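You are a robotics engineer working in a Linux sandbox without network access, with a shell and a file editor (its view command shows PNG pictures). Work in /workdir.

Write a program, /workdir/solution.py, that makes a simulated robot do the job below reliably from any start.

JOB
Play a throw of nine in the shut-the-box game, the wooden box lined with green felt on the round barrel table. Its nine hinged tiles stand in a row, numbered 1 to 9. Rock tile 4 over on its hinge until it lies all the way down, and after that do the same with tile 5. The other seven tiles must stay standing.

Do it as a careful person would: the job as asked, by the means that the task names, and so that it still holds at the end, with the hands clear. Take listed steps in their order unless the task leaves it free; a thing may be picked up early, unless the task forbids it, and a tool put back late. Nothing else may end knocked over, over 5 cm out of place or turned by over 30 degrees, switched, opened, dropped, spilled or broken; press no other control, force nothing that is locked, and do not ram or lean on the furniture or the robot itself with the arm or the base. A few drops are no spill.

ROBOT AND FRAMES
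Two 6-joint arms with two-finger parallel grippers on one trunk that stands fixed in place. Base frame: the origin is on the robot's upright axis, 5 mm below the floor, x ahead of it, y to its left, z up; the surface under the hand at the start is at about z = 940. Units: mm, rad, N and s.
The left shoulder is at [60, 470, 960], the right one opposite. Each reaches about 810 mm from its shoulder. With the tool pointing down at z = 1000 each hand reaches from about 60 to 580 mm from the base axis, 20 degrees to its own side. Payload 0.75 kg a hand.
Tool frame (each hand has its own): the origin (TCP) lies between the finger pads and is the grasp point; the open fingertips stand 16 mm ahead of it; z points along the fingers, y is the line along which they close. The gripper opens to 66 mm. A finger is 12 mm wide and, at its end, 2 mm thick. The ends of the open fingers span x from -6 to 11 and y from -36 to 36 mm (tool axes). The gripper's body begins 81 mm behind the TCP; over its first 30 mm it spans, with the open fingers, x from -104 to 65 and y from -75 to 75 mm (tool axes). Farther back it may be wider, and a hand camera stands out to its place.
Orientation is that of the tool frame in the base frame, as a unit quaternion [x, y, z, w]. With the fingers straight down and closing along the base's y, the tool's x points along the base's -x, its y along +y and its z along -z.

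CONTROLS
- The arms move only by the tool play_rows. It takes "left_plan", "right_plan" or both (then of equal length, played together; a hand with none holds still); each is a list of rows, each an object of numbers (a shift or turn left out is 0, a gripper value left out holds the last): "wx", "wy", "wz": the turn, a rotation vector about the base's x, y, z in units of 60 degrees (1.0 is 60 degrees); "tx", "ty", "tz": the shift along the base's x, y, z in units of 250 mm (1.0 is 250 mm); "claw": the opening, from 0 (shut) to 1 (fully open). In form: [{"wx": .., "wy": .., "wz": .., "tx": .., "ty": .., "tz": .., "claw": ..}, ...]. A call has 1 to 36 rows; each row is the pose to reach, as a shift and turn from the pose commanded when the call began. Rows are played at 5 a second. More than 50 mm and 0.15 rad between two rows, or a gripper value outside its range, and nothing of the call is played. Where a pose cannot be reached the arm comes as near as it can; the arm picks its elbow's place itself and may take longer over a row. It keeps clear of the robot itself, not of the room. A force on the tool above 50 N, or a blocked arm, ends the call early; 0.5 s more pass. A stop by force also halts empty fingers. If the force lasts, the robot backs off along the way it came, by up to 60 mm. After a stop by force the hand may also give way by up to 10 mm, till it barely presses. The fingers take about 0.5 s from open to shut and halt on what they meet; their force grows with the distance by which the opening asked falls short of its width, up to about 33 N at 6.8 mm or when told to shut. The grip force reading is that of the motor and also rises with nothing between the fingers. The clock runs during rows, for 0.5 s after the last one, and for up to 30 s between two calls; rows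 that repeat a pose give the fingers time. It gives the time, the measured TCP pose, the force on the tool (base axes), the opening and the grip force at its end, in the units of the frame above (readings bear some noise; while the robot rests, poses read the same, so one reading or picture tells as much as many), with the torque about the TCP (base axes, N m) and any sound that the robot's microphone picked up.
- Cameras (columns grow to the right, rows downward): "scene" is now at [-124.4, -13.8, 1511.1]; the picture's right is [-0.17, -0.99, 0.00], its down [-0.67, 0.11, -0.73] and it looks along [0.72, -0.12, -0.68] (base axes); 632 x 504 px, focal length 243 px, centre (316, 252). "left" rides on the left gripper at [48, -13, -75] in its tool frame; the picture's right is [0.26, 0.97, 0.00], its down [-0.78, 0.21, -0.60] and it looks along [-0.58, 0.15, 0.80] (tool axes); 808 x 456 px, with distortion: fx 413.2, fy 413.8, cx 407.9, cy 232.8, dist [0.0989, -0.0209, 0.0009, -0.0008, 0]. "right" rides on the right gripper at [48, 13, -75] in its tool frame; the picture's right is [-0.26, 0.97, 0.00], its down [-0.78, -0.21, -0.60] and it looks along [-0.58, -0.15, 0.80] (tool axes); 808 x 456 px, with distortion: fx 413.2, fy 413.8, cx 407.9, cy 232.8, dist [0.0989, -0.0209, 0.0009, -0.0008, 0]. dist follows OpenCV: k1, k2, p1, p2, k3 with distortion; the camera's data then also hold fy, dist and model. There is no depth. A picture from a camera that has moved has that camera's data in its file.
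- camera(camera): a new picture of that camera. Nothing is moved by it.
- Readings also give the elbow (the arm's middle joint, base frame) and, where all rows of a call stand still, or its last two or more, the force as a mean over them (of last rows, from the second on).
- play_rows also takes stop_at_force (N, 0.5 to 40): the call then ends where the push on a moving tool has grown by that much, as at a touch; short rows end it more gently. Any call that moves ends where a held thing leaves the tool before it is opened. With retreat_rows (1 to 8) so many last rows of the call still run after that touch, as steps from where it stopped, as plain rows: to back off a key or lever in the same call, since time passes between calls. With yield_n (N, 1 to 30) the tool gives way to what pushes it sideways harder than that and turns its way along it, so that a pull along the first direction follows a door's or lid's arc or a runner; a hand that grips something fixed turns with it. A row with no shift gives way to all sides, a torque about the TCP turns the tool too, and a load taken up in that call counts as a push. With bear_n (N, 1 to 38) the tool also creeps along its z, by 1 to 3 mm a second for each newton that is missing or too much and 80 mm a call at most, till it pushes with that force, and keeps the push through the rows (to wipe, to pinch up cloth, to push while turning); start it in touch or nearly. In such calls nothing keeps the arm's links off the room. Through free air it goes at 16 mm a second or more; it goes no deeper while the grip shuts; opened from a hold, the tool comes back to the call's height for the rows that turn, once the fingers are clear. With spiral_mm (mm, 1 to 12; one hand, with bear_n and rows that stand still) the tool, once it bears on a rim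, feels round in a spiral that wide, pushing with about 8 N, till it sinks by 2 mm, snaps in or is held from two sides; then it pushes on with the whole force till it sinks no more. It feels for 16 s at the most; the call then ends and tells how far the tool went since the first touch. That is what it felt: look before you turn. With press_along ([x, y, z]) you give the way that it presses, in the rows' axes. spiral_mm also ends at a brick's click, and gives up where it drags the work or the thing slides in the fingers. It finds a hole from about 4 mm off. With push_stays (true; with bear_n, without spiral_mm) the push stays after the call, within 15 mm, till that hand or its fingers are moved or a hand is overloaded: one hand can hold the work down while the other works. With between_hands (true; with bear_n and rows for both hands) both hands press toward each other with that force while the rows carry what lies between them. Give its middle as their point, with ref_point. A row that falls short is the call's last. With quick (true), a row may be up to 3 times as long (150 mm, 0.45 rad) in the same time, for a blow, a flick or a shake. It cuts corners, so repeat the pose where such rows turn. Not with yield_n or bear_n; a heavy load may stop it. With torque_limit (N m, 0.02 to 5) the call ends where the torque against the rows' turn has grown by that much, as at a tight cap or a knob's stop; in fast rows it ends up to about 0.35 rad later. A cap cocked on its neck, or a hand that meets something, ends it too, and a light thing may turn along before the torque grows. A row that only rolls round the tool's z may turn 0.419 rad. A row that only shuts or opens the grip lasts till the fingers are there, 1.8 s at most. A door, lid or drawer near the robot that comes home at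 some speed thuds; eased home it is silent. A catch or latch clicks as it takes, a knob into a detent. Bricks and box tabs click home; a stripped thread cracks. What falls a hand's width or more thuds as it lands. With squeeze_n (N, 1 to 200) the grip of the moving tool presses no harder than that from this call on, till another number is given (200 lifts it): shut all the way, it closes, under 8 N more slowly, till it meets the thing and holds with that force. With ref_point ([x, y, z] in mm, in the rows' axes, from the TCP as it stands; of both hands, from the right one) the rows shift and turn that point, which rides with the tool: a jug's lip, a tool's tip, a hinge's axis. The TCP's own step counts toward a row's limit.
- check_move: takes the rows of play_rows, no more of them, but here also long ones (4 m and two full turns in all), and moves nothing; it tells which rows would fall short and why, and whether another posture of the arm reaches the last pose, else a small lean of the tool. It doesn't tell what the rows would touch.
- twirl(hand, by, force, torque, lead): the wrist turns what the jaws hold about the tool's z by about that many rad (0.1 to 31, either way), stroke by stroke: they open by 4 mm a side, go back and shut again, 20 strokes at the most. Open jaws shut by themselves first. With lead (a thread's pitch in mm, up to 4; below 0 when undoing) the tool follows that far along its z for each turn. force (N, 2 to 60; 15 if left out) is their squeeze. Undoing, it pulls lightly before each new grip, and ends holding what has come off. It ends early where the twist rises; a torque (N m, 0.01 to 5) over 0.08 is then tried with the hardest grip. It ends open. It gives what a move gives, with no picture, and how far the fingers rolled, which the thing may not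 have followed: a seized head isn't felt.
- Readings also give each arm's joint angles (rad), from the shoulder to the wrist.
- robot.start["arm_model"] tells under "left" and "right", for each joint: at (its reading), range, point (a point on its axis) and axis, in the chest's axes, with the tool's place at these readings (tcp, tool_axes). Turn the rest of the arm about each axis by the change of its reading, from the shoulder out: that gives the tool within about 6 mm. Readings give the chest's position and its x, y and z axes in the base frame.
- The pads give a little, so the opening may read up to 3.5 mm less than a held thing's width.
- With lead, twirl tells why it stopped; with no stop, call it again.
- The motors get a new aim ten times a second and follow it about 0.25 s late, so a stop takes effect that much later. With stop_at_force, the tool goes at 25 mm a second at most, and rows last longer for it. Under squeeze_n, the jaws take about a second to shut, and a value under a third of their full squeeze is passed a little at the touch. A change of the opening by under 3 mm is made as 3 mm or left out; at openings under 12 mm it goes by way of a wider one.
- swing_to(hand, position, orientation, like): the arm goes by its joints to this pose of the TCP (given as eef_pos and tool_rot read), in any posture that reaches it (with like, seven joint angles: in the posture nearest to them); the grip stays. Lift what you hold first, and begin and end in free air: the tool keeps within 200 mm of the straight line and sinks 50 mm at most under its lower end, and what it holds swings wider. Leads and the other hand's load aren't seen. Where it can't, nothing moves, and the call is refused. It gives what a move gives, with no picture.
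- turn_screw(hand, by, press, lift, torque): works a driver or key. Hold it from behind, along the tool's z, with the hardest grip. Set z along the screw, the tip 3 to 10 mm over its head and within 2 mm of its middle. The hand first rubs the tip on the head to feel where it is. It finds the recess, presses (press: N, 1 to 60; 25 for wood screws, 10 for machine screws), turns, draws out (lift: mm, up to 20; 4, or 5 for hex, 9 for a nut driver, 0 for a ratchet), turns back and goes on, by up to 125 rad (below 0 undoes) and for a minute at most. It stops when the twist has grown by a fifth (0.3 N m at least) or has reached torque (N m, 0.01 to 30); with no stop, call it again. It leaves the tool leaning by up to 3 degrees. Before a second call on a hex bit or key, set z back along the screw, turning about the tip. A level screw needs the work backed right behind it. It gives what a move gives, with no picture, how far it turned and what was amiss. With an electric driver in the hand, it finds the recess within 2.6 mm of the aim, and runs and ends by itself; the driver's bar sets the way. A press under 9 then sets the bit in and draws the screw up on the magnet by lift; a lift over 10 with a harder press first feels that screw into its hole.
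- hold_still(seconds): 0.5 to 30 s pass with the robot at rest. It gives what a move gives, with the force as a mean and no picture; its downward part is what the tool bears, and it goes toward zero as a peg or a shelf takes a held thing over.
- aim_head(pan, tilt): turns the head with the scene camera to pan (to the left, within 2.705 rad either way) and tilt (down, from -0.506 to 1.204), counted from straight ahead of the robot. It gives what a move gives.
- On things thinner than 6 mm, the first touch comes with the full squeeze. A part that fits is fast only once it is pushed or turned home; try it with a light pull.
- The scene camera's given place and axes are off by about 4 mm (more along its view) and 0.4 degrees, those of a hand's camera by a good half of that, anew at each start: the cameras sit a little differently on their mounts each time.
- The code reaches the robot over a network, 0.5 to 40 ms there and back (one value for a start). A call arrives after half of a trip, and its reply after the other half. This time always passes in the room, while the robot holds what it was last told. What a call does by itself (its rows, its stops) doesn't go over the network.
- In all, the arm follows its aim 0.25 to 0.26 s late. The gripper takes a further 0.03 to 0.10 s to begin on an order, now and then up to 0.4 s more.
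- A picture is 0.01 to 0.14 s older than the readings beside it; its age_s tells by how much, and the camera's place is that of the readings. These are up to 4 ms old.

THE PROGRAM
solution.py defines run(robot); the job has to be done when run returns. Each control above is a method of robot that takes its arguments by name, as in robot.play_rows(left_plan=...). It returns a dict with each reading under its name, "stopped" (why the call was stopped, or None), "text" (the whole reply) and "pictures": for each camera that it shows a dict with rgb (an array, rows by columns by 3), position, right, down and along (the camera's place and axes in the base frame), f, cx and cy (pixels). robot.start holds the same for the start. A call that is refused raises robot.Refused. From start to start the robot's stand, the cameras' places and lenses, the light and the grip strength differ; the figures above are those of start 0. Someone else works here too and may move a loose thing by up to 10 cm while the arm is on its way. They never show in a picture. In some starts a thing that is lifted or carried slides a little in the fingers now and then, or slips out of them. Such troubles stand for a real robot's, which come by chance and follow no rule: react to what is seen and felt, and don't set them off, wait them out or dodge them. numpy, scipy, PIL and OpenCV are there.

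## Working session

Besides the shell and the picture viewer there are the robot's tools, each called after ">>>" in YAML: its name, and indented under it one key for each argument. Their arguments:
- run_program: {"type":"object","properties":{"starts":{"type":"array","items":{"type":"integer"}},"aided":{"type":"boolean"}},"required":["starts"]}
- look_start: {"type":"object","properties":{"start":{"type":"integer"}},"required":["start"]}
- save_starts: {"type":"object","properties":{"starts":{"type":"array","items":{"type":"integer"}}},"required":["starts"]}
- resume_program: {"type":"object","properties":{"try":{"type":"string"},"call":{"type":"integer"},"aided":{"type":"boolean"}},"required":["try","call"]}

Start 0 reads:
t: 0.0
left_eef_pos: [300.2, 470.5, 1157.6]
left_tool_rot: [-0.001, 1.0, 0.0, -0.004]
left_wrist_force: [0.5, -0.2, 0.0]
left_wrist_torque: [0.0, 0.06, 0.01]
left_grip_width: 66.0
left_grip_force: 0.0
left_joint angles: [-0.003, -0.337, 0.0, 1.588, 0.0, 1.899, -0.002]
left_elbow: [17.1, 469.9, 1262.9]
right_eef_pos: [264.9, -119.5, 1151.2]
right_tool_rot: [0.001, 1.0, -0.004, -0.003]
right_wrist_force: [-0.4, 1.0, -0.6]
right_wrist_torque: [-0.04, 0.02, -0.01]
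right_grip_width: 66.0
right_grip_force: 0.0
right_joint angles: [1.042, 0.246, 0.0, 0.932, 0.0, 1.974, 1.042]
right_elbow: [125.8, -357.0, 1235.9]
chest position: [-0.2, 0.1, 960.1]
chest axes: [[1.0, -0.0004, 0.0], [0.0004, 1.0, 0.0], [0.0, 0.0, 1.0]]
head pan, tilt: [-0.166, 0.75]
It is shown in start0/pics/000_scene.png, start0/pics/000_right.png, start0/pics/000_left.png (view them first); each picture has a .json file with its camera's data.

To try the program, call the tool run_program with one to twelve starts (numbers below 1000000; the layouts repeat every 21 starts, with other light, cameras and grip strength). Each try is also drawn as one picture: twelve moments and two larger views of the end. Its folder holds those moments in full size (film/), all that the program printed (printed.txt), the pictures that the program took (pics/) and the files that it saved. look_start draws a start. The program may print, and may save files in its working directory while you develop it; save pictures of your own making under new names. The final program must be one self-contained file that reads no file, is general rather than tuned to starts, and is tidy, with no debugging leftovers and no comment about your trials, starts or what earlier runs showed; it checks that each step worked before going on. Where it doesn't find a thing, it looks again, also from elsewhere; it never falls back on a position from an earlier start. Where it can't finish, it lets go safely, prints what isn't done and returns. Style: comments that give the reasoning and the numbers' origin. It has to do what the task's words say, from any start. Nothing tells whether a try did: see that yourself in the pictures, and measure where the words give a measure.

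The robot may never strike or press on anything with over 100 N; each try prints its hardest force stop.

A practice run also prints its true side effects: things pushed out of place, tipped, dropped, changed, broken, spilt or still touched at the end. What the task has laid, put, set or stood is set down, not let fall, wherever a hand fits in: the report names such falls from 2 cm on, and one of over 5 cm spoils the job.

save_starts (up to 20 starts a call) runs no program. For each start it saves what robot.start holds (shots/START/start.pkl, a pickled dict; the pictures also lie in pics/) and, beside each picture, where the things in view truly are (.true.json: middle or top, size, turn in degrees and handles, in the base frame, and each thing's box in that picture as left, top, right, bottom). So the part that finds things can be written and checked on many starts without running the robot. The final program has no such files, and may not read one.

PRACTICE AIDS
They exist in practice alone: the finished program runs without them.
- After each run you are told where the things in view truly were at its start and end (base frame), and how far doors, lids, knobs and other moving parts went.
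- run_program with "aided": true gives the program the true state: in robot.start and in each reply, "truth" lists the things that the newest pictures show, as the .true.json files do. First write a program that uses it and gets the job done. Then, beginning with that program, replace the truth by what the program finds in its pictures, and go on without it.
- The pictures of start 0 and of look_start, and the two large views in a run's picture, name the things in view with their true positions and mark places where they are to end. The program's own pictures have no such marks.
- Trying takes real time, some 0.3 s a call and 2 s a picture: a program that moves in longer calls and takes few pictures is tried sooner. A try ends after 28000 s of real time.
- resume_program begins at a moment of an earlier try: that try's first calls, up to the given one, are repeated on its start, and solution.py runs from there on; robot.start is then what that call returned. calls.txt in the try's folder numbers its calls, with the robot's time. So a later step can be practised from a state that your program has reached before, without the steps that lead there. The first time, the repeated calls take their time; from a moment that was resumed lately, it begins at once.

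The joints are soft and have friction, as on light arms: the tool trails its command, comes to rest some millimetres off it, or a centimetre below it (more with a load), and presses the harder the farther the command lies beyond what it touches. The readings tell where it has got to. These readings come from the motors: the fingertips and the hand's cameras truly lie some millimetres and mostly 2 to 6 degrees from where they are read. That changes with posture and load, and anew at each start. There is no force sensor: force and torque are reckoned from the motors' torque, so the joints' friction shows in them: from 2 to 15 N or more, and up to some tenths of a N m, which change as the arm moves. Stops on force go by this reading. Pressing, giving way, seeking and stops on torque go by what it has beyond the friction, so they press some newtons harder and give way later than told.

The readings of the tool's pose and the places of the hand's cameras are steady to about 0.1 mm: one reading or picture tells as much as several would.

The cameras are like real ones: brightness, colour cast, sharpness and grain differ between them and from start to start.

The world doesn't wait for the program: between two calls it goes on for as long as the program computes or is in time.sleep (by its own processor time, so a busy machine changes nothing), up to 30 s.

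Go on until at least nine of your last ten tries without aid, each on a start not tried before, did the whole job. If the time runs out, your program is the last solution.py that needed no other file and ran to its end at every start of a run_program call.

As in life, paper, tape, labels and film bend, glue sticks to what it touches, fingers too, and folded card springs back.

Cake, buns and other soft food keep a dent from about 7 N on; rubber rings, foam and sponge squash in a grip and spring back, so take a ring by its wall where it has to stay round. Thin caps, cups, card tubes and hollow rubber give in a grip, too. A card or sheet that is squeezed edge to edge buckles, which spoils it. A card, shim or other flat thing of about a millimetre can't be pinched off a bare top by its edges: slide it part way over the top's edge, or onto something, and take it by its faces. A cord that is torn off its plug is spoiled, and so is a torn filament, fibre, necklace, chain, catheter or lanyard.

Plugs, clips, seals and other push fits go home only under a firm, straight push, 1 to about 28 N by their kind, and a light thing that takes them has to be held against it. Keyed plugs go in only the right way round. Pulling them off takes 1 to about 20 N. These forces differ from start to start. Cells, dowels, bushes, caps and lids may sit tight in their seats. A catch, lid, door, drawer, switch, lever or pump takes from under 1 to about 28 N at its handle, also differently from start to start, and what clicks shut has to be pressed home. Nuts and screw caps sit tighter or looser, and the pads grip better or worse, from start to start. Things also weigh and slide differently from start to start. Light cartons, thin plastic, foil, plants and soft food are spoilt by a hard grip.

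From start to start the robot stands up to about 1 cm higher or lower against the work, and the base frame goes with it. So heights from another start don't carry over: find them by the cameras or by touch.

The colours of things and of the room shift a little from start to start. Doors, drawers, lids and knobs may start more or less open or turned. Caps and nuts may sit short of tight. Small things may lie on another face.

```bash
cd /workdir; ls -laR . | head -50; cat start0/pics/*.json
```

```text
.:
total 16
drwxr-xr-x  4 agent agent 4096 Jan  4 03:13 .
drwxr-xr-x 22 root  root  4096 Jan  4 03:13 ..
drwxr-xr-x  2 agent agent 4096 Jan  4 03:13 pics
drwxr-xr-x  3 agent agent 4096 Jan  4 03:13 start0

./pics:
total 8
drwxr-xr-x 2 agent agent 4096 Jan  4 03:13 .
drwxr-xr-x 4 agent agent 4096 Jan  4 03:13 ..

./start0:
total 12
drwxr-xr-x 3 agent agent 4096 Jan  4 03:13 .
drwxr-xr-x 4 agent agent 4096 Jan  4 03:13 ..
drwxr-xr-x 2 agent agent 4096 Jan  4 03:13 pics

./start0/pics:
total 1388
drwxr-xr-x 2 agent agent   4096 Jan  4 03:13 .
drwxr-xr-x 3 agent agent   4096 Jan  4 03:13 ..
-rw-r--r-- 1 agent agent    274 Jan  1  1970 000_left.json
-rw-r--r-- 1 agent agent 414075 Jan  1  1970 000_left.png
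-rw-r--r-- 1 agent agent    277 Jan  1  1970 000_right.json
-rw-r--r-- 1 agent agent 464542 Jan  1  1970 000_right.png
-rw-r--r-- 1 agent agent    198 Jan  1  1970 000_scene.json
-rw-r--r-- 1 agent agent 512775 Jan  1  1970 000_scene.png
{"position": [253.5, 456.0, 1233.4], "right": [-0.2583, 0.966, 0.0004], "down": [0.7798, 0.2082, 0.5903], "along": [0.5703, 0.1528, -0.8072], "f": 413.2, "cx": 407.9, "cy": 232.8, "fy": 413.8, "dist": [0.0989, -0.0209, 0.0009, -0.0008, 0], "model": "radial", "age_s": 0.042}{"position": [216.6, -106.8, 1226.6], "right": [0.2566, 0.9665, -0.0119], "down": [0.779, -0.1995, 0.5944], "along": [0.5722, -0.1618, -0.8041], "f": 413.2, "cx": 407.9, "cy": 232.8, "fy": 413.8, "dist": [0.0989, -0.0209, 0.0009, -0.0008, 0], "model": "radial", "age_s": 0.047}{"position": [-124.4, -13.8, 1511.1], "right": [-0.1653, -0.9862, 0.0], "down": [-0.6722, 0.1127, -0.7317], "along": [0.7217, -0.1209, -0.6816], "f": 243.1, "cx": 316.0, "cy": 252.0, "age_s": 0.031}
```

View /workdir/start0/pics/000_scene.png

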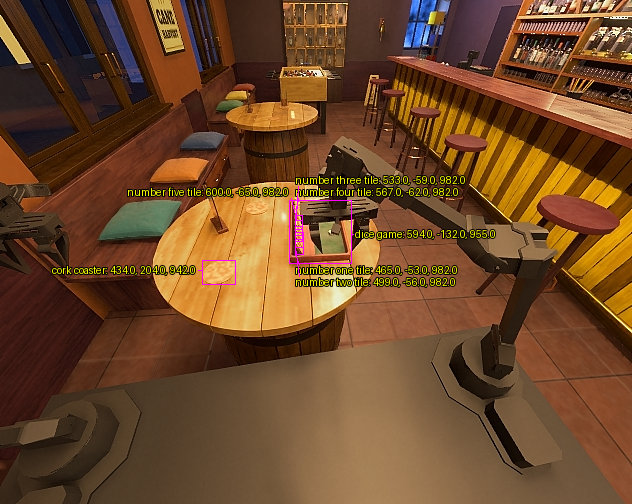

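View /workdir/start0/pics/000_right.png

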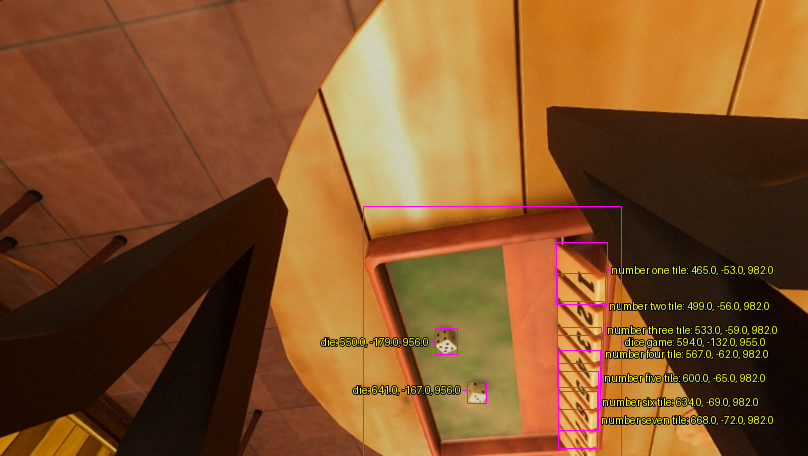

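View /workdir/start0/pics/000_left.png

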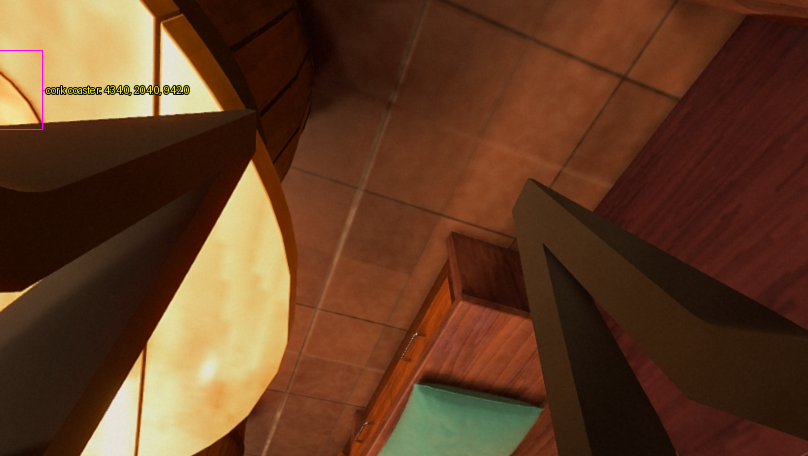

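>>> save_starts:
  starts: [0,1,2,3,4,5,6,7,8,9,10,11,12,13,14,15,16,17,18,19]

```text
shots/0: start.pkl, pics/000_scene.true.json, pics/000_right.true.json, pics/000_left.true.json
shots/1: start.pkl, pics/000_scene.true.json, pics/000_right.true.json, pics/000_left.true.json
shots/2: start.pkl, pics/000_scene.true.json, pics/000_right.true.json, pics/000_left.true.json
shots/3: start.pkl, pics/000_scene.true.json, pics/000_right.true.json, pics/000_left.true.json
shots/4: start.pkl, pics/000_scene.true.json, pics/000_right.true.json, pics/000_left.true.json
shots/5: start.pkl, pics/000_scene.true.json, pics/000_right.true.json, pics/000_left.true.json
shots/6: start.pkl, pics/000_scene.true.json, pics/000_right.true.json, pics/000_left.true.json
shots/7: start.pkl, pics/000_scene.true.json, pics/000_right.true.json, pics/000_left.true.json
shots/8: start.pkl, pics/000_scene.true.json, pics/000_right.true.json, pics/000_left.true.json
shots/9: start.pkl, pics/000_scene.true.json, pics/000_right.true.json, pics/000_left.true.json
shots/10: start.pkl, pics/000_scene.true.json, pics/000_right.true.json, pics/000_left.true.json
shots/11: start.pkl, pics/000_scene.true.json, pics/000_right.true.json, pics/000_left.true.json
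shots/12: start.pkl, pics/000_scene.true.json, pics/000_right.true.json, pics/000_left.true.json
shots/13: start.pkl, pics/000_scene.true.json, pics/000_right.true.json, pics/000_left.true.json
shots/14: start.pkl, pics/000_scene.true.json, pics/000_right.true.json, pics/000_left.true.json
shots/15: start.pkl, pics/000_scene.true.json, pics/000_right.true.json, pics/000_left.true.json
shots/16: start.pkl, pics/000_scene.true.json, pics/000_right.true.json, pics/000_left.true.json
shots/17: start.pkl, pics/000_scene.true.json, pics/000_right.true.json, pics/000_left.true.json
shots/18: start.pkl, pics/000_scene.true.json, pics/000_right.true.json, pics/000_left.true.json
shots/19: start.pkl, pics/000_scene.true.json, pics/000_right.true.json, pics/000_left.true.json
```

```bash
cd /workdir; ls -R shots/0; cat shots/0/pics/000_scene.true.json; echo; cat shots/0/pics/000_right.true.json; python3 -c "
import pickle
d=pickle.load(open('shots/0/start.pkl','rb'))
for k,v in d.items():
    if k=='pictures':
        for c,p in v.items(): print(c,{a:(b if a!='rgb' else b.shape) for a,b in p.items()})
    else: print(k,':',v)
"; nproc; free -g; python3 -c "import cv2, scipy, numpy; print(cv2.__version__, scipy.__version__, numpy.__version__)"; pip list 2>/dev/null
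```

```text
shots/0:
pics
start.pkl

shots/0/pics:
000_left.json
000_left.png
000_left.true.json
000_right.json
000_right.png
000_right.true.json
000_scene.json
000_scene.png
000_scene.true.json
{"time_s": 0.0, "things": [{"name": "number four tile", "centre": [567.0, -62.0, 982.0], "handles": [[567.0, -57.0, 996.0]], "moves": "turns", "axis": [1.0, -0.09, 0.0], "pivot": [566.0, -70.0, 962.0], "now": -0.0, "shut_open": [0.0, 105.0], "box": [295, 220, 302, 235]}, {"name": "number five tile", "centre": [600.0, -65.0, 982.0], "handles": [[601.0, -60.0, 996.0]], "moves": "turns", "axis": [1.0, -0.09, 0.0], "pivot": [600.0, -73.0, 962.0], "now": -0.0, "shut_open": [0.0, 105.0], "box": [295, 215, 302, 229]}, {"name": "number one tile", "centre": [465.0, -53.0, 982.0], "handles": [[465.0, -48.0, 996.0]], "moves": "turns", "axis": [1.0, -0.09, 0.0], "pivot": [464.0, -60.0, 962.0], "now": -0.0, "shut_open": [0.0, 105.0], "box": [295, 239, 303, 254]}, {"name": "number two tile", "centre": [499.0, -56.0, 982.0], "handles": [[499.0, -51.0, 996.0]], "moves": "turns", "axis": [1.0, -0.09, 0.0], "pivot": [498.0, -63.0, 962.0], "now": -0.0, "shut_open": [0.0, 105.0], "box": [295, 232, 303, 247]}, {"name": "number three tile", "centre": [533.0, -59.0, 982.0], "handles": [[533.0, -54.0, 996.0]], "moves": "turns", "axis": [1.0, -0.09, 0.0], "pivot": [532.0, -66.0, 962.0], "now": -0.0, "shut_open": [0.0, 105.0], "box": [295, 226, 302, 241]}, {"name": "die", "centre": [550.0, -179.0, 956.0], "size": [16.0, 16.0, 16.0], "yaw": -160.0, "tilt": 0, "foot_top_z": [948.0, 964.0]}, {"name": "cork coaster", "centre": [434.0, 204.0, 942.0], "size": [100.0, 100.0, 3.0], "yaw": 175.0, "tilt": 0, "foot_top_z": [940.0, 943.0], "box": [202, 260, 235, 284]}, {"name": "dice game", "centre": [594.0, -132.0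, 955.0], "size": [340.0, 200.0, 30.0], "yaw": -5.0, "tilt": 0, "foot_top_z": [940.0, 970.0], "box": [289, 200, 351, 263]}, {"name": "number six tile", "centre": [634.0, -69.0, 982.0], "handles": [[635.0, -63.0, 996.0]], "moves": "turns", "axis": [1.0, -0.09, 0.0], "pivot": [634.0, -76.0, 962.0], "now": -0.0, "shut_open": [0.0, 105.0]}, {"name": "die", "centre": [641.0, -167.0, 956.0], "size": [16.0, 16.0, 16.0], "yaw": -120.0, "tilt": 0, "foot_top_z": [948.0, 964.0]}, {"name": "number seven tile", "centre": [668.0, -72.0, 982.0], "handles": [[669.0, -67.0, 996.0]], "moves": "turns", "axis": [1.0, -0.09, 0.0], "pivot": [667.0, -79.0, 962.0], "now": -0.0, "shut_open": [0.0, 105.0]}]}
{"time_s": 0.0, "things": [{"name": "number four tile", "centre": [567.0, -62.0, 982.0], "handles": [[567.0, -57.0, 996.0]], "moves": "turns", "axis": [1.0, -0.09, 0.0], "pivot": [566.0, -70.0, 962.0], "now": -0.0, "shut_open": [0.0, 105.0], "box": [557, 327, 601, 387]}, {"name": "number five tile", "centre": [600.0, -65.0, 982.0], "handles": [[601.0, -60.0, 996.0]], "moves": "turns", "axis": [1.0, -0.09, 0.0], "pivot": [600.0, -73.0, 962.0], "now": -0.0, "shut_open": [0.0, 105.0], "box": [558, 350, 600, 409]}, {"name": "number one tile", "centre": [465.0, -53.0, 982.0], "handles": [[465.0, -48.0, 996.0]], "moves": "turns", "axis": [1.0, -0.09, 0.0], "pivot": [464.0, -60.0, 962.0], "now": -0.0, "shut_open": [0.0, 105.0], "box": [556, 242, 607, 304]}, {"name": "number two tile", "centre": [499.0, -56.0, 982.0], "handles": [[499.0, -51.0, 996.0]], "moves": "turns", "axis": [1.0, -0.09, 0.0], "pivot": [498.0, -63.0, 962.0], "now": -0.0, "shut_open": [0.0, 105.0], "box": [557, 273, 605, 335]}, {"name": "number three tile", "centre": [533.0, -59.0, 982.0], "handles": [[533.0, -54.0, 996.0]], "moves":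 "turns", "axis": [1.0, -0.09, 0.0], "pivot": [532.0, -66.0, 962.0], "now": -0.0, "shut_open": [0.0, 105.0], "box": [557, 301, 603, 363]}, {"name": "die", "centre": [550.0, -179.0, 956.0], "size": [16.0, 16.0, 16.0], "yaw": -160.0, "tilt": 0, "foot_top_z": [948.0, 964.0], "box": [435, 328, 457, 354]}, {"name": "cork coaster", "centre": [434.0, 204.0, 942.0], "size": [100.0, 100.0, 3.0], "yaw": 175.0, "tilt": 0, "foot_top_z": [940.0, 943.0]}, {"name": "dice game", "centre": [594.0, -132.0, 955.0], "size": [340.0, 200.0, 30.0], "yaw": -5.0, "tilt": 0, "foot_top_z": [940.0, 970.0], "box": [363, 206, 621, 467]}, {"name": "number six tile", "centre": [634.0, -69.0, 982.0], "handles": [[635.0, -63.0, 996.0]], "moves": "turns", "axis": [1.0, -0.09, 0.0], "pivot": [634.0, -76.0, 962.0], "now": -0.0, "shut_open": [0.0, 105.0], "box": [558, 371, 598, 430]}, {"name": "die", "centre": [641.0, -167.0, 956.0], "size": [16.0, 16.0, 16.0], "yaw": -120.0, "tilt": 0, "foot_top_z": [948.0, 964.0], "box": [467, 381, 486, 403]}, {"name": "number seven tile", "centre": [668.0, -72.0, 982.0], "handles": [[669.0, -67.0, 996.0]], "moves": "turns", "axis": [1.0, -0.09, 0.0], "pivot": [667.0, -79.0, 962.0], "now": -0.0, "shut_open": [0.0, 105.0], "box": [558, 391, 597, 448]}]}stopped : None
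text : t: 0.0
left_eef_pos: [300.2, 470.5, 1157.6]
left_tool_rot: [-0.001, 1.0, 0.0, -0.004]
left_wrist_force: [0.5, -0.2, 0.0]
left_wrist_torque: [0.0, 0.06, 0.01]
left_grip_width: 66.0
left_grip_force: 0.0
left_joint angles: [-0.003, -0.337, 0.0, 1.588, 0.0, 1.899, -0.002]
left_elbow: [17.1, 469.9, 1262.9]
right_eef_pos: [264.9, -119.5, 1151.2]
right_tool_rot: [0.001, 1.0, -0.004, -0.003]
right_wrist_force: [-0.4, 1.0, -0.6]
right_wrist_torque: [-0.04, 0.02, -0.01]
right_grip_width: 66.0
right_grip_force: 0.0
right_joint angles: [1.042, 0.246, 0.0, 0.932, 0.0, 1.974, 1.042]
right_elbow: [125.8, -357.0, 1235.9]
chest position: [-0.2, 0.1, 960.1]
chest axes: [[1.0, -0.0004, 0.0], [0.0004, 1.0, 0.0], [0.0, 0.0, 1.0]]
head pan, tilt: [-0.166, 0.75]
t : 0.0
left_eef_pos : [300.2, 470.5, 1157.6]
left_tool_rot : [-0.001, 1.0, 0.0, -0.004]
left_wrist_force : [0.5, -0.2, 0.0]
left_wrist_torque : [0.0, 0.06, 0.01]
left_grip_width : 66.0
left_grip_force : 0.0
left_joint angles : [-0.003, -0.337, 0.0, 1.588, 0.0, 1.899, -0.002]
left_elbow : [17.1, 469.9, 1262.9]
right_eef_pos : [264.9, -119.5, 1151.2]
right_tool_rot : [0.001, 1.0, -0.004, -0.003]
right_wrist_force : [-0.4, 1.0, -0.6]
right_wrist_torque : [-0.04, 0.02, -0.01]
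right_grip_width : 66.0
right_grip_force : 0.0
right_joint angles : [1.042, 0.246, 0.0, 0.932, 0.0, 1.974, 1.042]
right_elbow : [125.8, -357.0, 1235.9]
chest position : [-0.2, 0.1, 960.1]
chest axes : [[1.0, -0.0004, 0.0], [0.0004, 1.0, 0.0], [0.0, 0.0, 1.0]]
head pan, tilt : [-0.166, 0.75]
scene {'position': array([-124.4,  -13.8, 1511.1]), 'right': array([-0.1653, -0.9862,  0.    ]), 'down': array([-0.6722,  0.1127, -0.7317]), 'along': array([ 0.7217, -0.1209, -0.6816]), 'f': 243.1, 'cx': 316.0, 'cy': 252.0, 'age_s': 0.031, 'rgb': (504, 632, 3)}
right {'position': array([ 216.6, -106.8, 1226.6]), 'right': array([ 0.2566,  0.9665, -0.0119]), 'down': array([ 0.779 , -0.1995,  0.5944]), 'along': array([ 0.5722, -0.1618, -0.8041]), 'f': 413.2, 'cx': 407.9, 'cy': 232.8, 'fy': 413.8, 'dist': array([ 0.0989, -0.0209,  0.0009, -0.0008,  0.    ]), 'model': 'radial', 'age_s': 0.047, 'rgb': (456, 808, 3)}
left {'position': array([ 253.5,  456. , 1233.4]), 'right': array([-2.583e-01,  9.660e-01,  4.000e-04]), 'down': array([0.7798, 0.2082, 0.5903]), 'along': array([ 0.5703,  0.1528, -0.8072]), 'f': 413.2, 'cx': 407.9, 'cy': 232.8, 'fy': 413.8, 'dist': array([ 0.0989, -0.0209,  0.0009, -0.0008,  0.    ]), 'model': 'radial', 'age_s': 0.042, 'rgb': (456, 808, 3)}
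arm_model : {'left': {'at': [-0.00332, -0.33755, 0.0, 1.58773, 0.00052, 1.89892, -0.00227], 'range': [[-3.05433, 3.05433], [-1.81514, 1.22173], [0.0, 0.0], [0.03491, 3.10669], [-3.05433, 3.05433], [-1.8326, 2.19911], [-3.05433, 3.05433]], 'point': [[60.0, 470.0, -48.1], [60.0, 470.0, 0.0], [60.0, 470.0, 0.0], [16.8, 469.9, 302.8], [206.6, 470.5, 365.8], [301.5, 470.8, 397.3], [300.8, 470.8, 292.6]], 'axis': [[0.0, 0.0, -1.0], [-0.0034, 1.0, 0.0], [0.0, 0.0, 0.0], [-0.0034, 1.0, 0.0], [-0.949, -0.0032, -0.3152], [-0.0032, 1.0, -0.0005], [0.0075, 0.0005, 1.0]], 'slides': [False, False, False, False, False, False, False], 'tcp': [300.1, 470.7, 197.6], 'tool_axes': [[-1.0, -0.0017, 0.0067], [-0.0017, 1.0, -0.0005], [-0.0067, -0.0005, -1.0]]}, 'right': {'at': [1.04196, 0.24696, 0.0, 0.93201, 0.0, 1.97362, 1.04249], 'range': [[-3.05433, 3.05433], [-1.81514, 1.22173], [0.0, 0.0], [0.03491, 3.10669], [-3.05433, 3.05433], [-1.8326, 2.19911], [-3.05433, 3.05433]], 'point': [[60.0, -470.0, -48.0], [60.0, -470.0, 0.0], [60.0, -470.0, 0.0], [126.1, -356.8, 276.4], [219.4, -197.3, 352.8], [266.0, -117.5, 391.0], [265.4, -118.4, 286.2]], 'axis': [[0.0, 0.0, 1.0], [-0.8634, 0.5045, 0.0], [0.0, 0.0, 0.0], [-0.8634, 0.5045, 0.0], [0.4662, 0.7979, 0.382], [-0.8634, 0.5045, 0.0], [-0.0054, -0.0093, -0.9999]], 'slides': [False, False, False, False, False, False, False], 'tcp': [265.0, -119.3, 191.2], 'tool_axes': [[-1.0, 0.0013, 0.0046], [0.0013, 1.0, -0.0093], [-0.0046, -0.0093, -0.9999]]}}
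2
               total        used        free      shared  buff/cache   available
Mem:               3           0           3           0           0           3
Swap:              0           0           0
4.12.0 1.16.1 2.3.5
```

```bash
cd /workdir; cat > /tmp/a.py <<'E'
import pickle, json, numpy as np
from PIL import Image
for s in range(20):
    d=pickle.load(open(f'shots/{s}/start.pkl','rb'))
    t=json.load(open(f'shots/{s}/pics/000_scene.true.json'))['things']
    g=[x for x in t if x['name']=='dice game']
    f=[x for x in t if x['name']=='number four tile']
    print(s,'game',g and (g[0]['centre'],g[0]['yaw'],g[0]['size']),'t4',f and (f[0]['centre'],f[0]['axis'],f[0]['pivot'],f[0]['now']))
    print('    R',d['right_eef_pos'],'L',d['left_eef_pos'],d['head pan, tilt'],d['pictures']['scene']['position'],d['pictures']['scene']['f'], d['chest position'])
    print('    ',[(x['name'],x['centre']) for x in t if 'tile' not in x['name'] and x['name']!='dice game'])
ims=[np.array(pickle.load(open(f'shots/{s}/start.pkl','rb'))['pictures']['scene']['rgb']) for s in range(20)]
print(set(i.shape for i in ims))
for k in range(0,20,6):
    a=ims[k:k+6]
    while len(a)<6: a.append(np.zeros_like(ims[0]))
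    Image.fromarray(np.vstack([np.hstack(a[:3]),np.hstack(a[3:])])).save(f'/tmp/sc{k}.png')
E
python3 /tmp/a.py
```

```text
0 game ([594.0, -132.0, 955.0], -5.0, [340.0, 200.0, 30.0]) t4 ([567.0, -62.0, 982.0], [1.0, -0.09, 0.0], [566.0, -70.0, 962.0], -0.0)
    R [264.9, -119.5, 1151.2] L [300.2, 470.5, 1157.6] [-0.166, 0.75] [-124.4  -13.8 1511.1] 243.1 [-0.2, 0.1, 960.1]
     [('die', [550.0, -179.0, 956.0]), ('cork coaster', [434.0, 204.0, 942.0]), ('die', [641.0, -167.0, 956.0])]
1 game ([614.0, -75.0, 954.0], 2.0, [340.0, 200.0, 30.0]) t4 ([577.0, -9.0, 981.0], [1.0, 0.04, 0.0], [578.0, -16.0, 961.0], -0.0)
    R [255.6, -137.8, 1171.1] L [265.8, 117.7, 1149.5] [0.164, 0.63] [-119.7   14.4 1521.4] 316.0 [0.0, 0.0, 960.1]
     [('cork coaster', [410.0, 237.0, 940.0]), ('die', [576.0, -126.0, 955.0])]
2 game ([611.0, -64.0, 942.0], 1.0, [340.0, 200.0, 30.0]) t4 ([576.0, 3.0, 969.0], [1.0, 0.02, 0.0], [576.0, -4.0, 949.0], -0.0)
    R [266.9, -114.6, 1138.6] L [270.3, 106.6, 1137.7] [-0.145, 0.864] [-129.6  -11.3 1501.8] 289.2 [0.1, 0.1, 959.9]
     [('cork coaster', [416.0, 253.0, 929.0]), ('die', [572.0, -114.0, 943.0]), ('die', [662.0, -93.0, 943.0])]
3 game ([573.0, -28.0, 950.0], 7.0, [340.0, 200.0, 30.0]) t4 ([531.0, 35.0, 976.0], [0.99, 0.12, 0.0], [532.0, 27.0, 957.0], -0.0)
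    R [269.5, -107.8, 1144.5] L [264.6, 120.1, 1145.1] [0.199, 0.55] [-118.    18.  1528.6] 239.2 [-0.1, 0.1, 960.1]
     [('cork coaster', [347.0, 268.0, 936.0]), ('die', [539.0, -83.0, 951.0]), ('die', [626.0, -52.0, 951.0]), ('table menu', [580.0, 345.0, 1013.0])]
4 game ([563.0, -93.0, 942.0], -5.0, [340.0, 200.0, 30.0]) t4 ([534.0, -23.0, 969.0], [1.0, -0.08, 0.0], [534.0, -30.0, 949.0], -0.0)
    R [264.7, -118.8, 1138.1] L [269.1, 110.8, 1138.4] [0.04, 0.705] [-121.4    3.4 1514.9] 301.8 [-0.1, -0.0, 960.1]
     [('cork coaster', [399.0, 241.0, 929.0]), ('die', [519.0, -139.0, 943.0]), ('die', [610.0, -127.0, 943.0]), ('table menu', [642.0, 272.0, 1005.0])]
5 game ([523.0, -54.0, 945.0], -4.0, [340.0, 200.0, 30.0]) t4 ([494.0, 15.0, 971.0], [1.0, -0.06, 0.0], [493.0, 8.0, 952.0], -0.0)
    R [275.4, -92.6, 1140.3] L [272.2, 102.7, 1140.5] [-0.288, 0.599] [-121.2  -25.3 1524.3] 286.4 [0.1, 0.0, 960.0]
     [('cork coaster', [354.0, 277.0, 931.0]), ('die', [480.0, -101.0, 946.0]), ('die', [571.0, -87.0, 946.0]), ('table menu', [597.0, 312.0, 1008.0])]
6 game ([581.0, -125.0, 955.0], -4.0, [340.0, 200.0, 30.0]) t4 ([551.0, -55.0, 982.0], [1.0, -0.06, 0.0], [551.0, -63.0, 962.0], -0.0)
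    R [261.2, -126.6, 1172.3] L [277.6, 85.5, 1150.6] [0.234, 0.607] [-120.2   20.7 1523.4] 285.2 [-0.1, -0.0, 959.9]
     [('cork coaster', [411.0, 206.0, 941.0]), ('die', [538.0, -172.0, 956.0]), ('die', [629.0, -158.0, 956.0]), ('table menu', [654.0, 242.0, 1018.0])]
7 game ([632.0, -42.0, 958.0], 4.0, [340.0, 200.0, 30.0]) t4 ([593.0, 23.0, 985.0], [1.0, 0.07, 0.0], [594.0, 16.0, 965.0], -0.0)
    R [265.5, -117.3, 1153.5] L [266.5, 116.1, 1154.4] [0.213, 0.529] [-117.7   19.2 1530.6] 254.5 [-0.1, -0.0, 960.1]
     [('cork coaster', [421.0, 265.0, 944.0]), ('die', [595.0, -94.0, 959.0])]
8 game ([560.0, -32.0, 942.0], 0.0, [340.0, 200.0, 30.0]) t4 ([526.0, 34.0, 969.0], [1.0, 0.01, 0.0], [526.0, 27.0, 949.0], -0.0)
    R [280.3, -77.1, 1137.9] L [301.5, 186.7, 1138.4] [0.305, 0.576] [-121.1   27.2 1526.2] 302.5 [0.1, 0.0, 960.0]
     [('cork coaster', [368.0, 286.0, 929.0]), ('die', [521.0, -83.0, 943.0]), ('table menu', [607.0, 338.0, 1005.0]), ('die', [610.0, -62.0, 943.0])]
9 game ([551.0, -74.0, 943.0], -2.0, [340.0, 200.0, 30.0]) t4 ([519.0, -6.0, 970.0], [1.0, -0.03, 0.0], [519.0, -13.0, 950.0], -0.0)
    R [257.3, -135.2, 1139.2] L [264.2, 120.8, 1138.7] [-0.094, 0.7] [-121.5   -8.  1515.4] 259.4 [0.0, -0.1, 960.0]
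     [('cork coaster', [371.0, 251.0, 929.0]), ('die', [509.0, -123.0, 944.0]), ('die', [600.0, -106.0, 944.0]), ('table menu', [612.0, 294.0, 1006.0])]
10 game ([553.0, -9.0, 957.0], 0.0, [340.0, 200.0, 30.0]) t4 ([519.0, 58.0, 984.0], [1.0, 0.01, 0.0], [519.0, 51.0, 964.0], -0.0)
    R [278.2, -83.9, 1153.4] L [309.5, 173.1, 1153.4] [-0.066, 0.792] [-125.4   -5.5 1507.6] 250.3 [0.1, -0.0, 960.0]
     [('cork coaster', [361.0, 309.0, 944.0]), ('die', [513.0, -59.0, 958.0]), ('die', [603.0, -39.0, 958.0]), ('table menu', [600.0, 361.0, 1020.0])]
11 game ([601.0, -40.0, 956.0], 2.0, [340.0, 200.0, 30.0]) t4 ([565.0, 26.0, 982.0], [1.0, 0.03, 0.0], [565.0, 18.0, 963.0], -0.0)
    R [275.9, -90.7, 1151.3] L [272.5, 102.0, 1151.5] [0.227, 0.548] [-118.4   20.4 1528.8] 323.7 [0.0, -0.0, 960.1]
     [('cork coaster', [401.0, 273.0, 942.0]), ('die', [563.0, -92.0, 957.0]), ('die', [652.0, -69.0, 957.0])]
12 game ([547.0, -81.0, 948.0], -6.0, [340.0, 200.0, 30.0]) t4 ([520.0, -11.0, 975.0], [0.99, -0.11, 0.0], [519.0, -18.0, 955.0], -0.0)
    R [274.5, -94.9, 1142.6] L [269.3, 109.1, 1143.4] [-0.375, 0.648] [-125.2  -32.1 1520. ] 256.1 [-0.0, 0.0, 960.0]
     [('cork coaster', [393.0, 258.0, 934.0]), ('die', [501.0, -126.0, 949.0]), ('die', [593.0, -116.0, 949.0]), ('table menu', [637.0, 281.0, 1011.0])]
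13 game ([590.0, -113.0, 941.0], -6.0, [340.0, 200.0, 30.0]) t4 ([563.0, -43.0, 968.0], [0.99, -0.11, 0.0], [563.0, -50.0, 948.0], -0.0)
    R [260.2, -128.4, 1136.9] L [280.7, 74.3, 1136.4] [-0.089, 0.693] [-121.2   -7.5 1516. ] 259.1 [0.0, 0.0, 960.0]
     [('cork coaster', [436.0, 226.0, 928.0]), ('die', [545.0, -158.0, 942.0]), ('die', [636.0, -148.0, 942.0])]
14 game ([554.0, -2.0, 943.0], 5.0, [340.0, 200.0, 30.0]) t4 ([514.0, 61.0, 970.0], [1.0, 0.09, 0.0], [515.0, 54.0, 950.0], -0.0)
    R [280.1, -77.3, 1137.9] L [260.6, 128.0, 1139.1] [0.154, 0.534] [-116.9   13.9 1530. ] 268.5 [0.1, -0.0, 960.0]
     [('cork coaster', [337.0, 299.0, 930.0]), ('die', [519.0, -56.0, 944.0]), ('die', [607.0, -28.0, 944.0]), ('table menu', [571.0, 370.0, 1006.0])]
15 game ([620.0, -63.0, 950.0], 3.0, [340.0, 200.0, 30.0]) t4 ([582.0, 2.0, 976.0], [1.0, 0.06, 0.0], [582.0, -5.0, 957.0], -0.0)
    R [269.5, -108.0, 1145.3] L [255.5, 137.8, 1145.9] [-0.063, 0.744] [-123.    -5.2 1511.7] 243.4 [-0.0, 0.1, 960.1]
     [('cork coaster', [411.0, 245.0, 936.0]), ('die', [583.0, -115.0, 951.0])]
16 game ([619.0, -110.0, 955.0], -1.0, [340.0, 200.0, 30.0]) t4 ([586.0, -42.0, 982.0], [1.0, -0.02, 0.0], [586.0, -50.0, 962.0], -0.0)
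    R [305.5, -178.8, 1151.4] L [269.3, 109.2, 1150.7] [-0.115, 0.436] [-114.4  -10.8 1539. ] 306.6 [-0.1, -0.0, 960.0]
     [('cork coaster', [436.0, 214.0, 941.0]), ('die', [577.0, -159.0, 956.0]), ('die', [668.0, -142.0, 956.0])]
17 game ([596.0, -66.0, 950.0], -1.0, [340.0, 200.0, 30.0]) t4 ([563.0, 1.0, 977.0], [1.0, -0.01, 0.0], [563.0, -6.0, 957.0], -0.0)
    R [261.7, -125.3, 1145.5] L [268.9, 111.6, 1146.1] [0.182, 0.852] [-129.4   14.3 1502.8] 270.8 [0.0, 0.1, 960.1]
     [('cork coaster', [410.0, 256.0, 936.0]), ('die', [555.0, -116.0, 951.0]), ('die', [646.0, -97.0, 951.0])]
18 game ([556.0, -119.0, 959.0], -6.0, [340.0, 200.0, 30.0]) t4 ([529.0, -49.0, 985.0], [1.0, -0.1, 0.0], [528.0, -56.0, 966.0], -0.0)
    R [307.3, -177.9, 1154.8] L [266.7, 115.7, 1154.5] [0.246, 0.649] [-121.9   21.3 1519.6] 238.9 [0.0, -0.0, 960.0]
     [('cork coaster', [398.0, 218.0, 945.0]), ('die', [512.0, -165.0, 960.0]), ('die', [603.0, -154.0, 960.0]), ('table menu', [642.0, 245.0, 1022.0])]
19 game ([613.0, -64.0, 946.0], -1.0, [340.0, 200.0, 30.0]) t4 ([581.0, 4.0, 973.0], [1.0, -0.02, 0.0], [581.0, -3.0, 953.0], -0.0)
    R [273.1, -98.6, 1142.5] L [264.9, 119.4, 1142.2] [-0.141, 0.546] [-116.9  -12.8 1529. ] 296.7 [0.1, 0.1, 959.9]
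     [('cork coaster', [431.0, 260.0, 933.0]), ('die', [572.0, -113.0, 947.0]), ('die', [663.0, -95.0, 947.0])]
{(504, 632, 3)}
```

View /tmp/sc0.png

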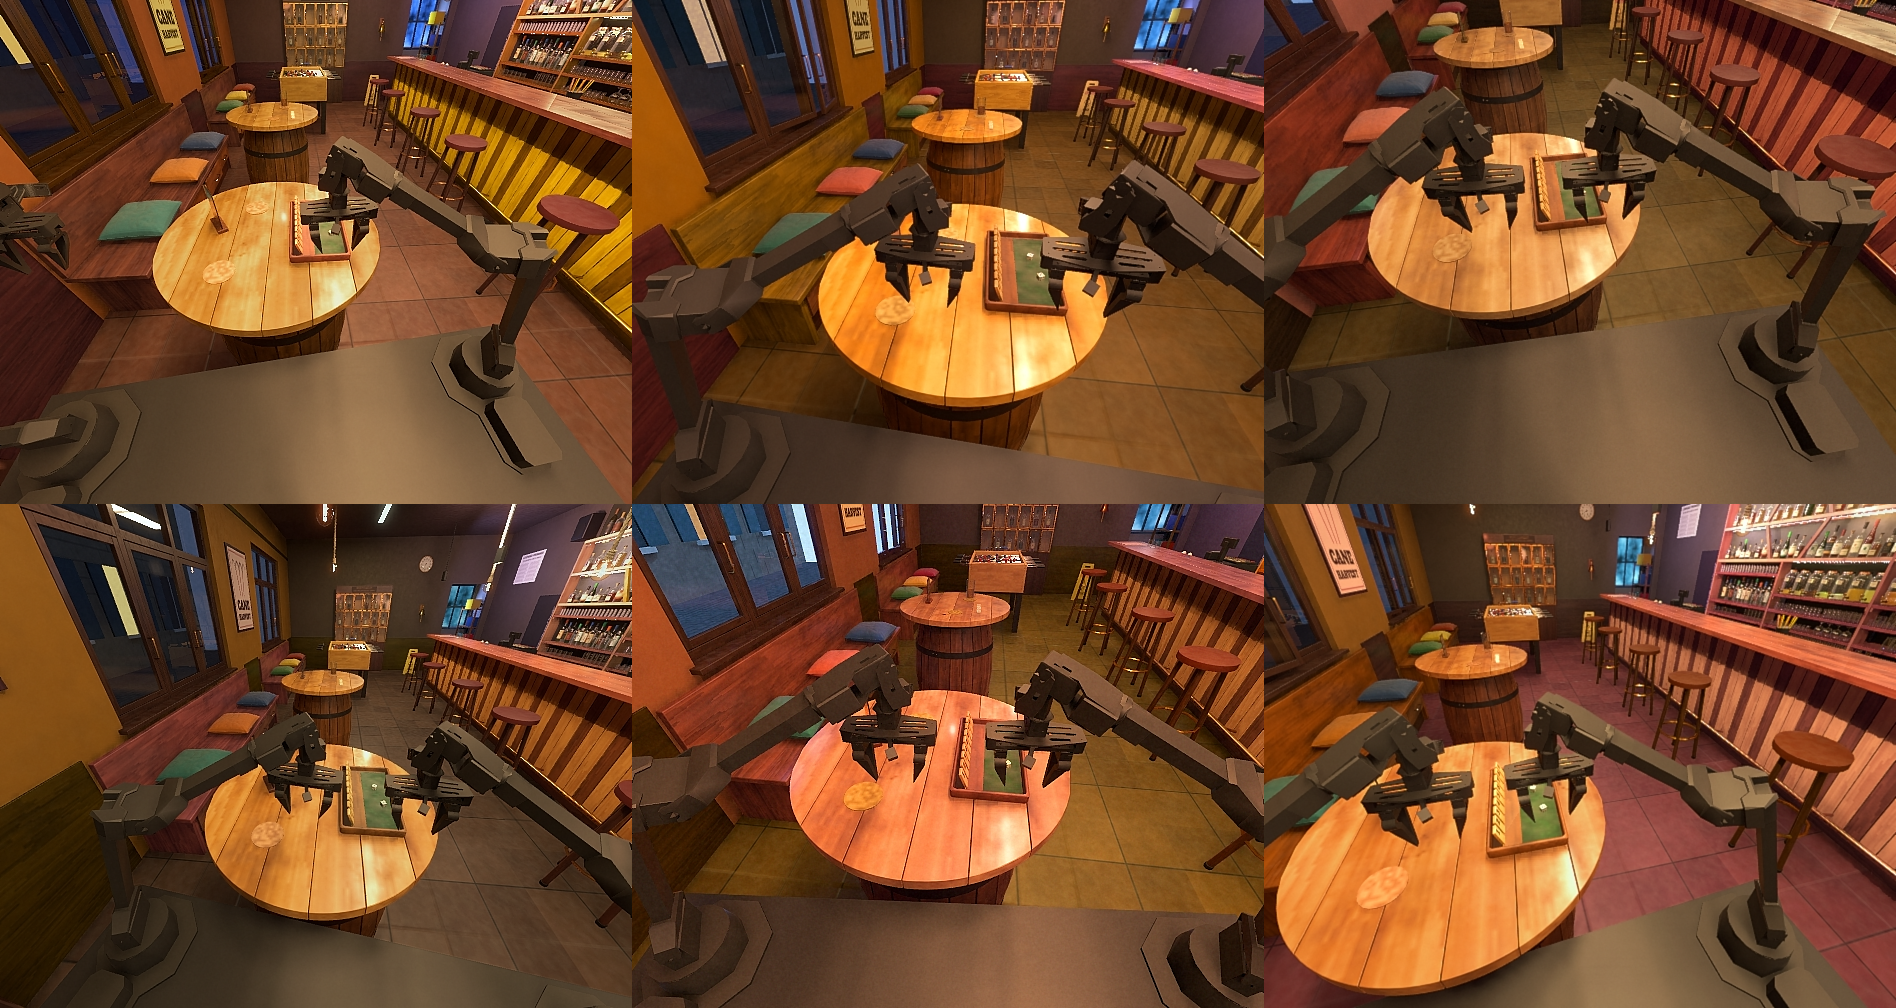

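```bash
cd /workdir; cat > /tmp/b.py <<'E'
import pickle, json, numpy as np
from PIL import Image
ims=[np.array(pickle.load(open(f'shots/{s}/start.pkl','rb'))['pictures']['right']['rgb']) for s in range(20)]
for k in range(0,20,6):
    a=ims[k:k+6]
    while len(a)<6: a.append(np.zeros_like(ims[0]))
    Image.fromarray(np.vstack([np.hstack(a[:2]),np.hstack(a[2:4]),np.hstack(a[4:])])).save(f'/tmp/rc{k}.png')
Image.fromarray(ims[0][180:456,340:660]).resize((1280,1104),Image.BICUBIC).save('/tmp/z.png')
E
python3 /tmp/b.py
```

```text
(no output)
```

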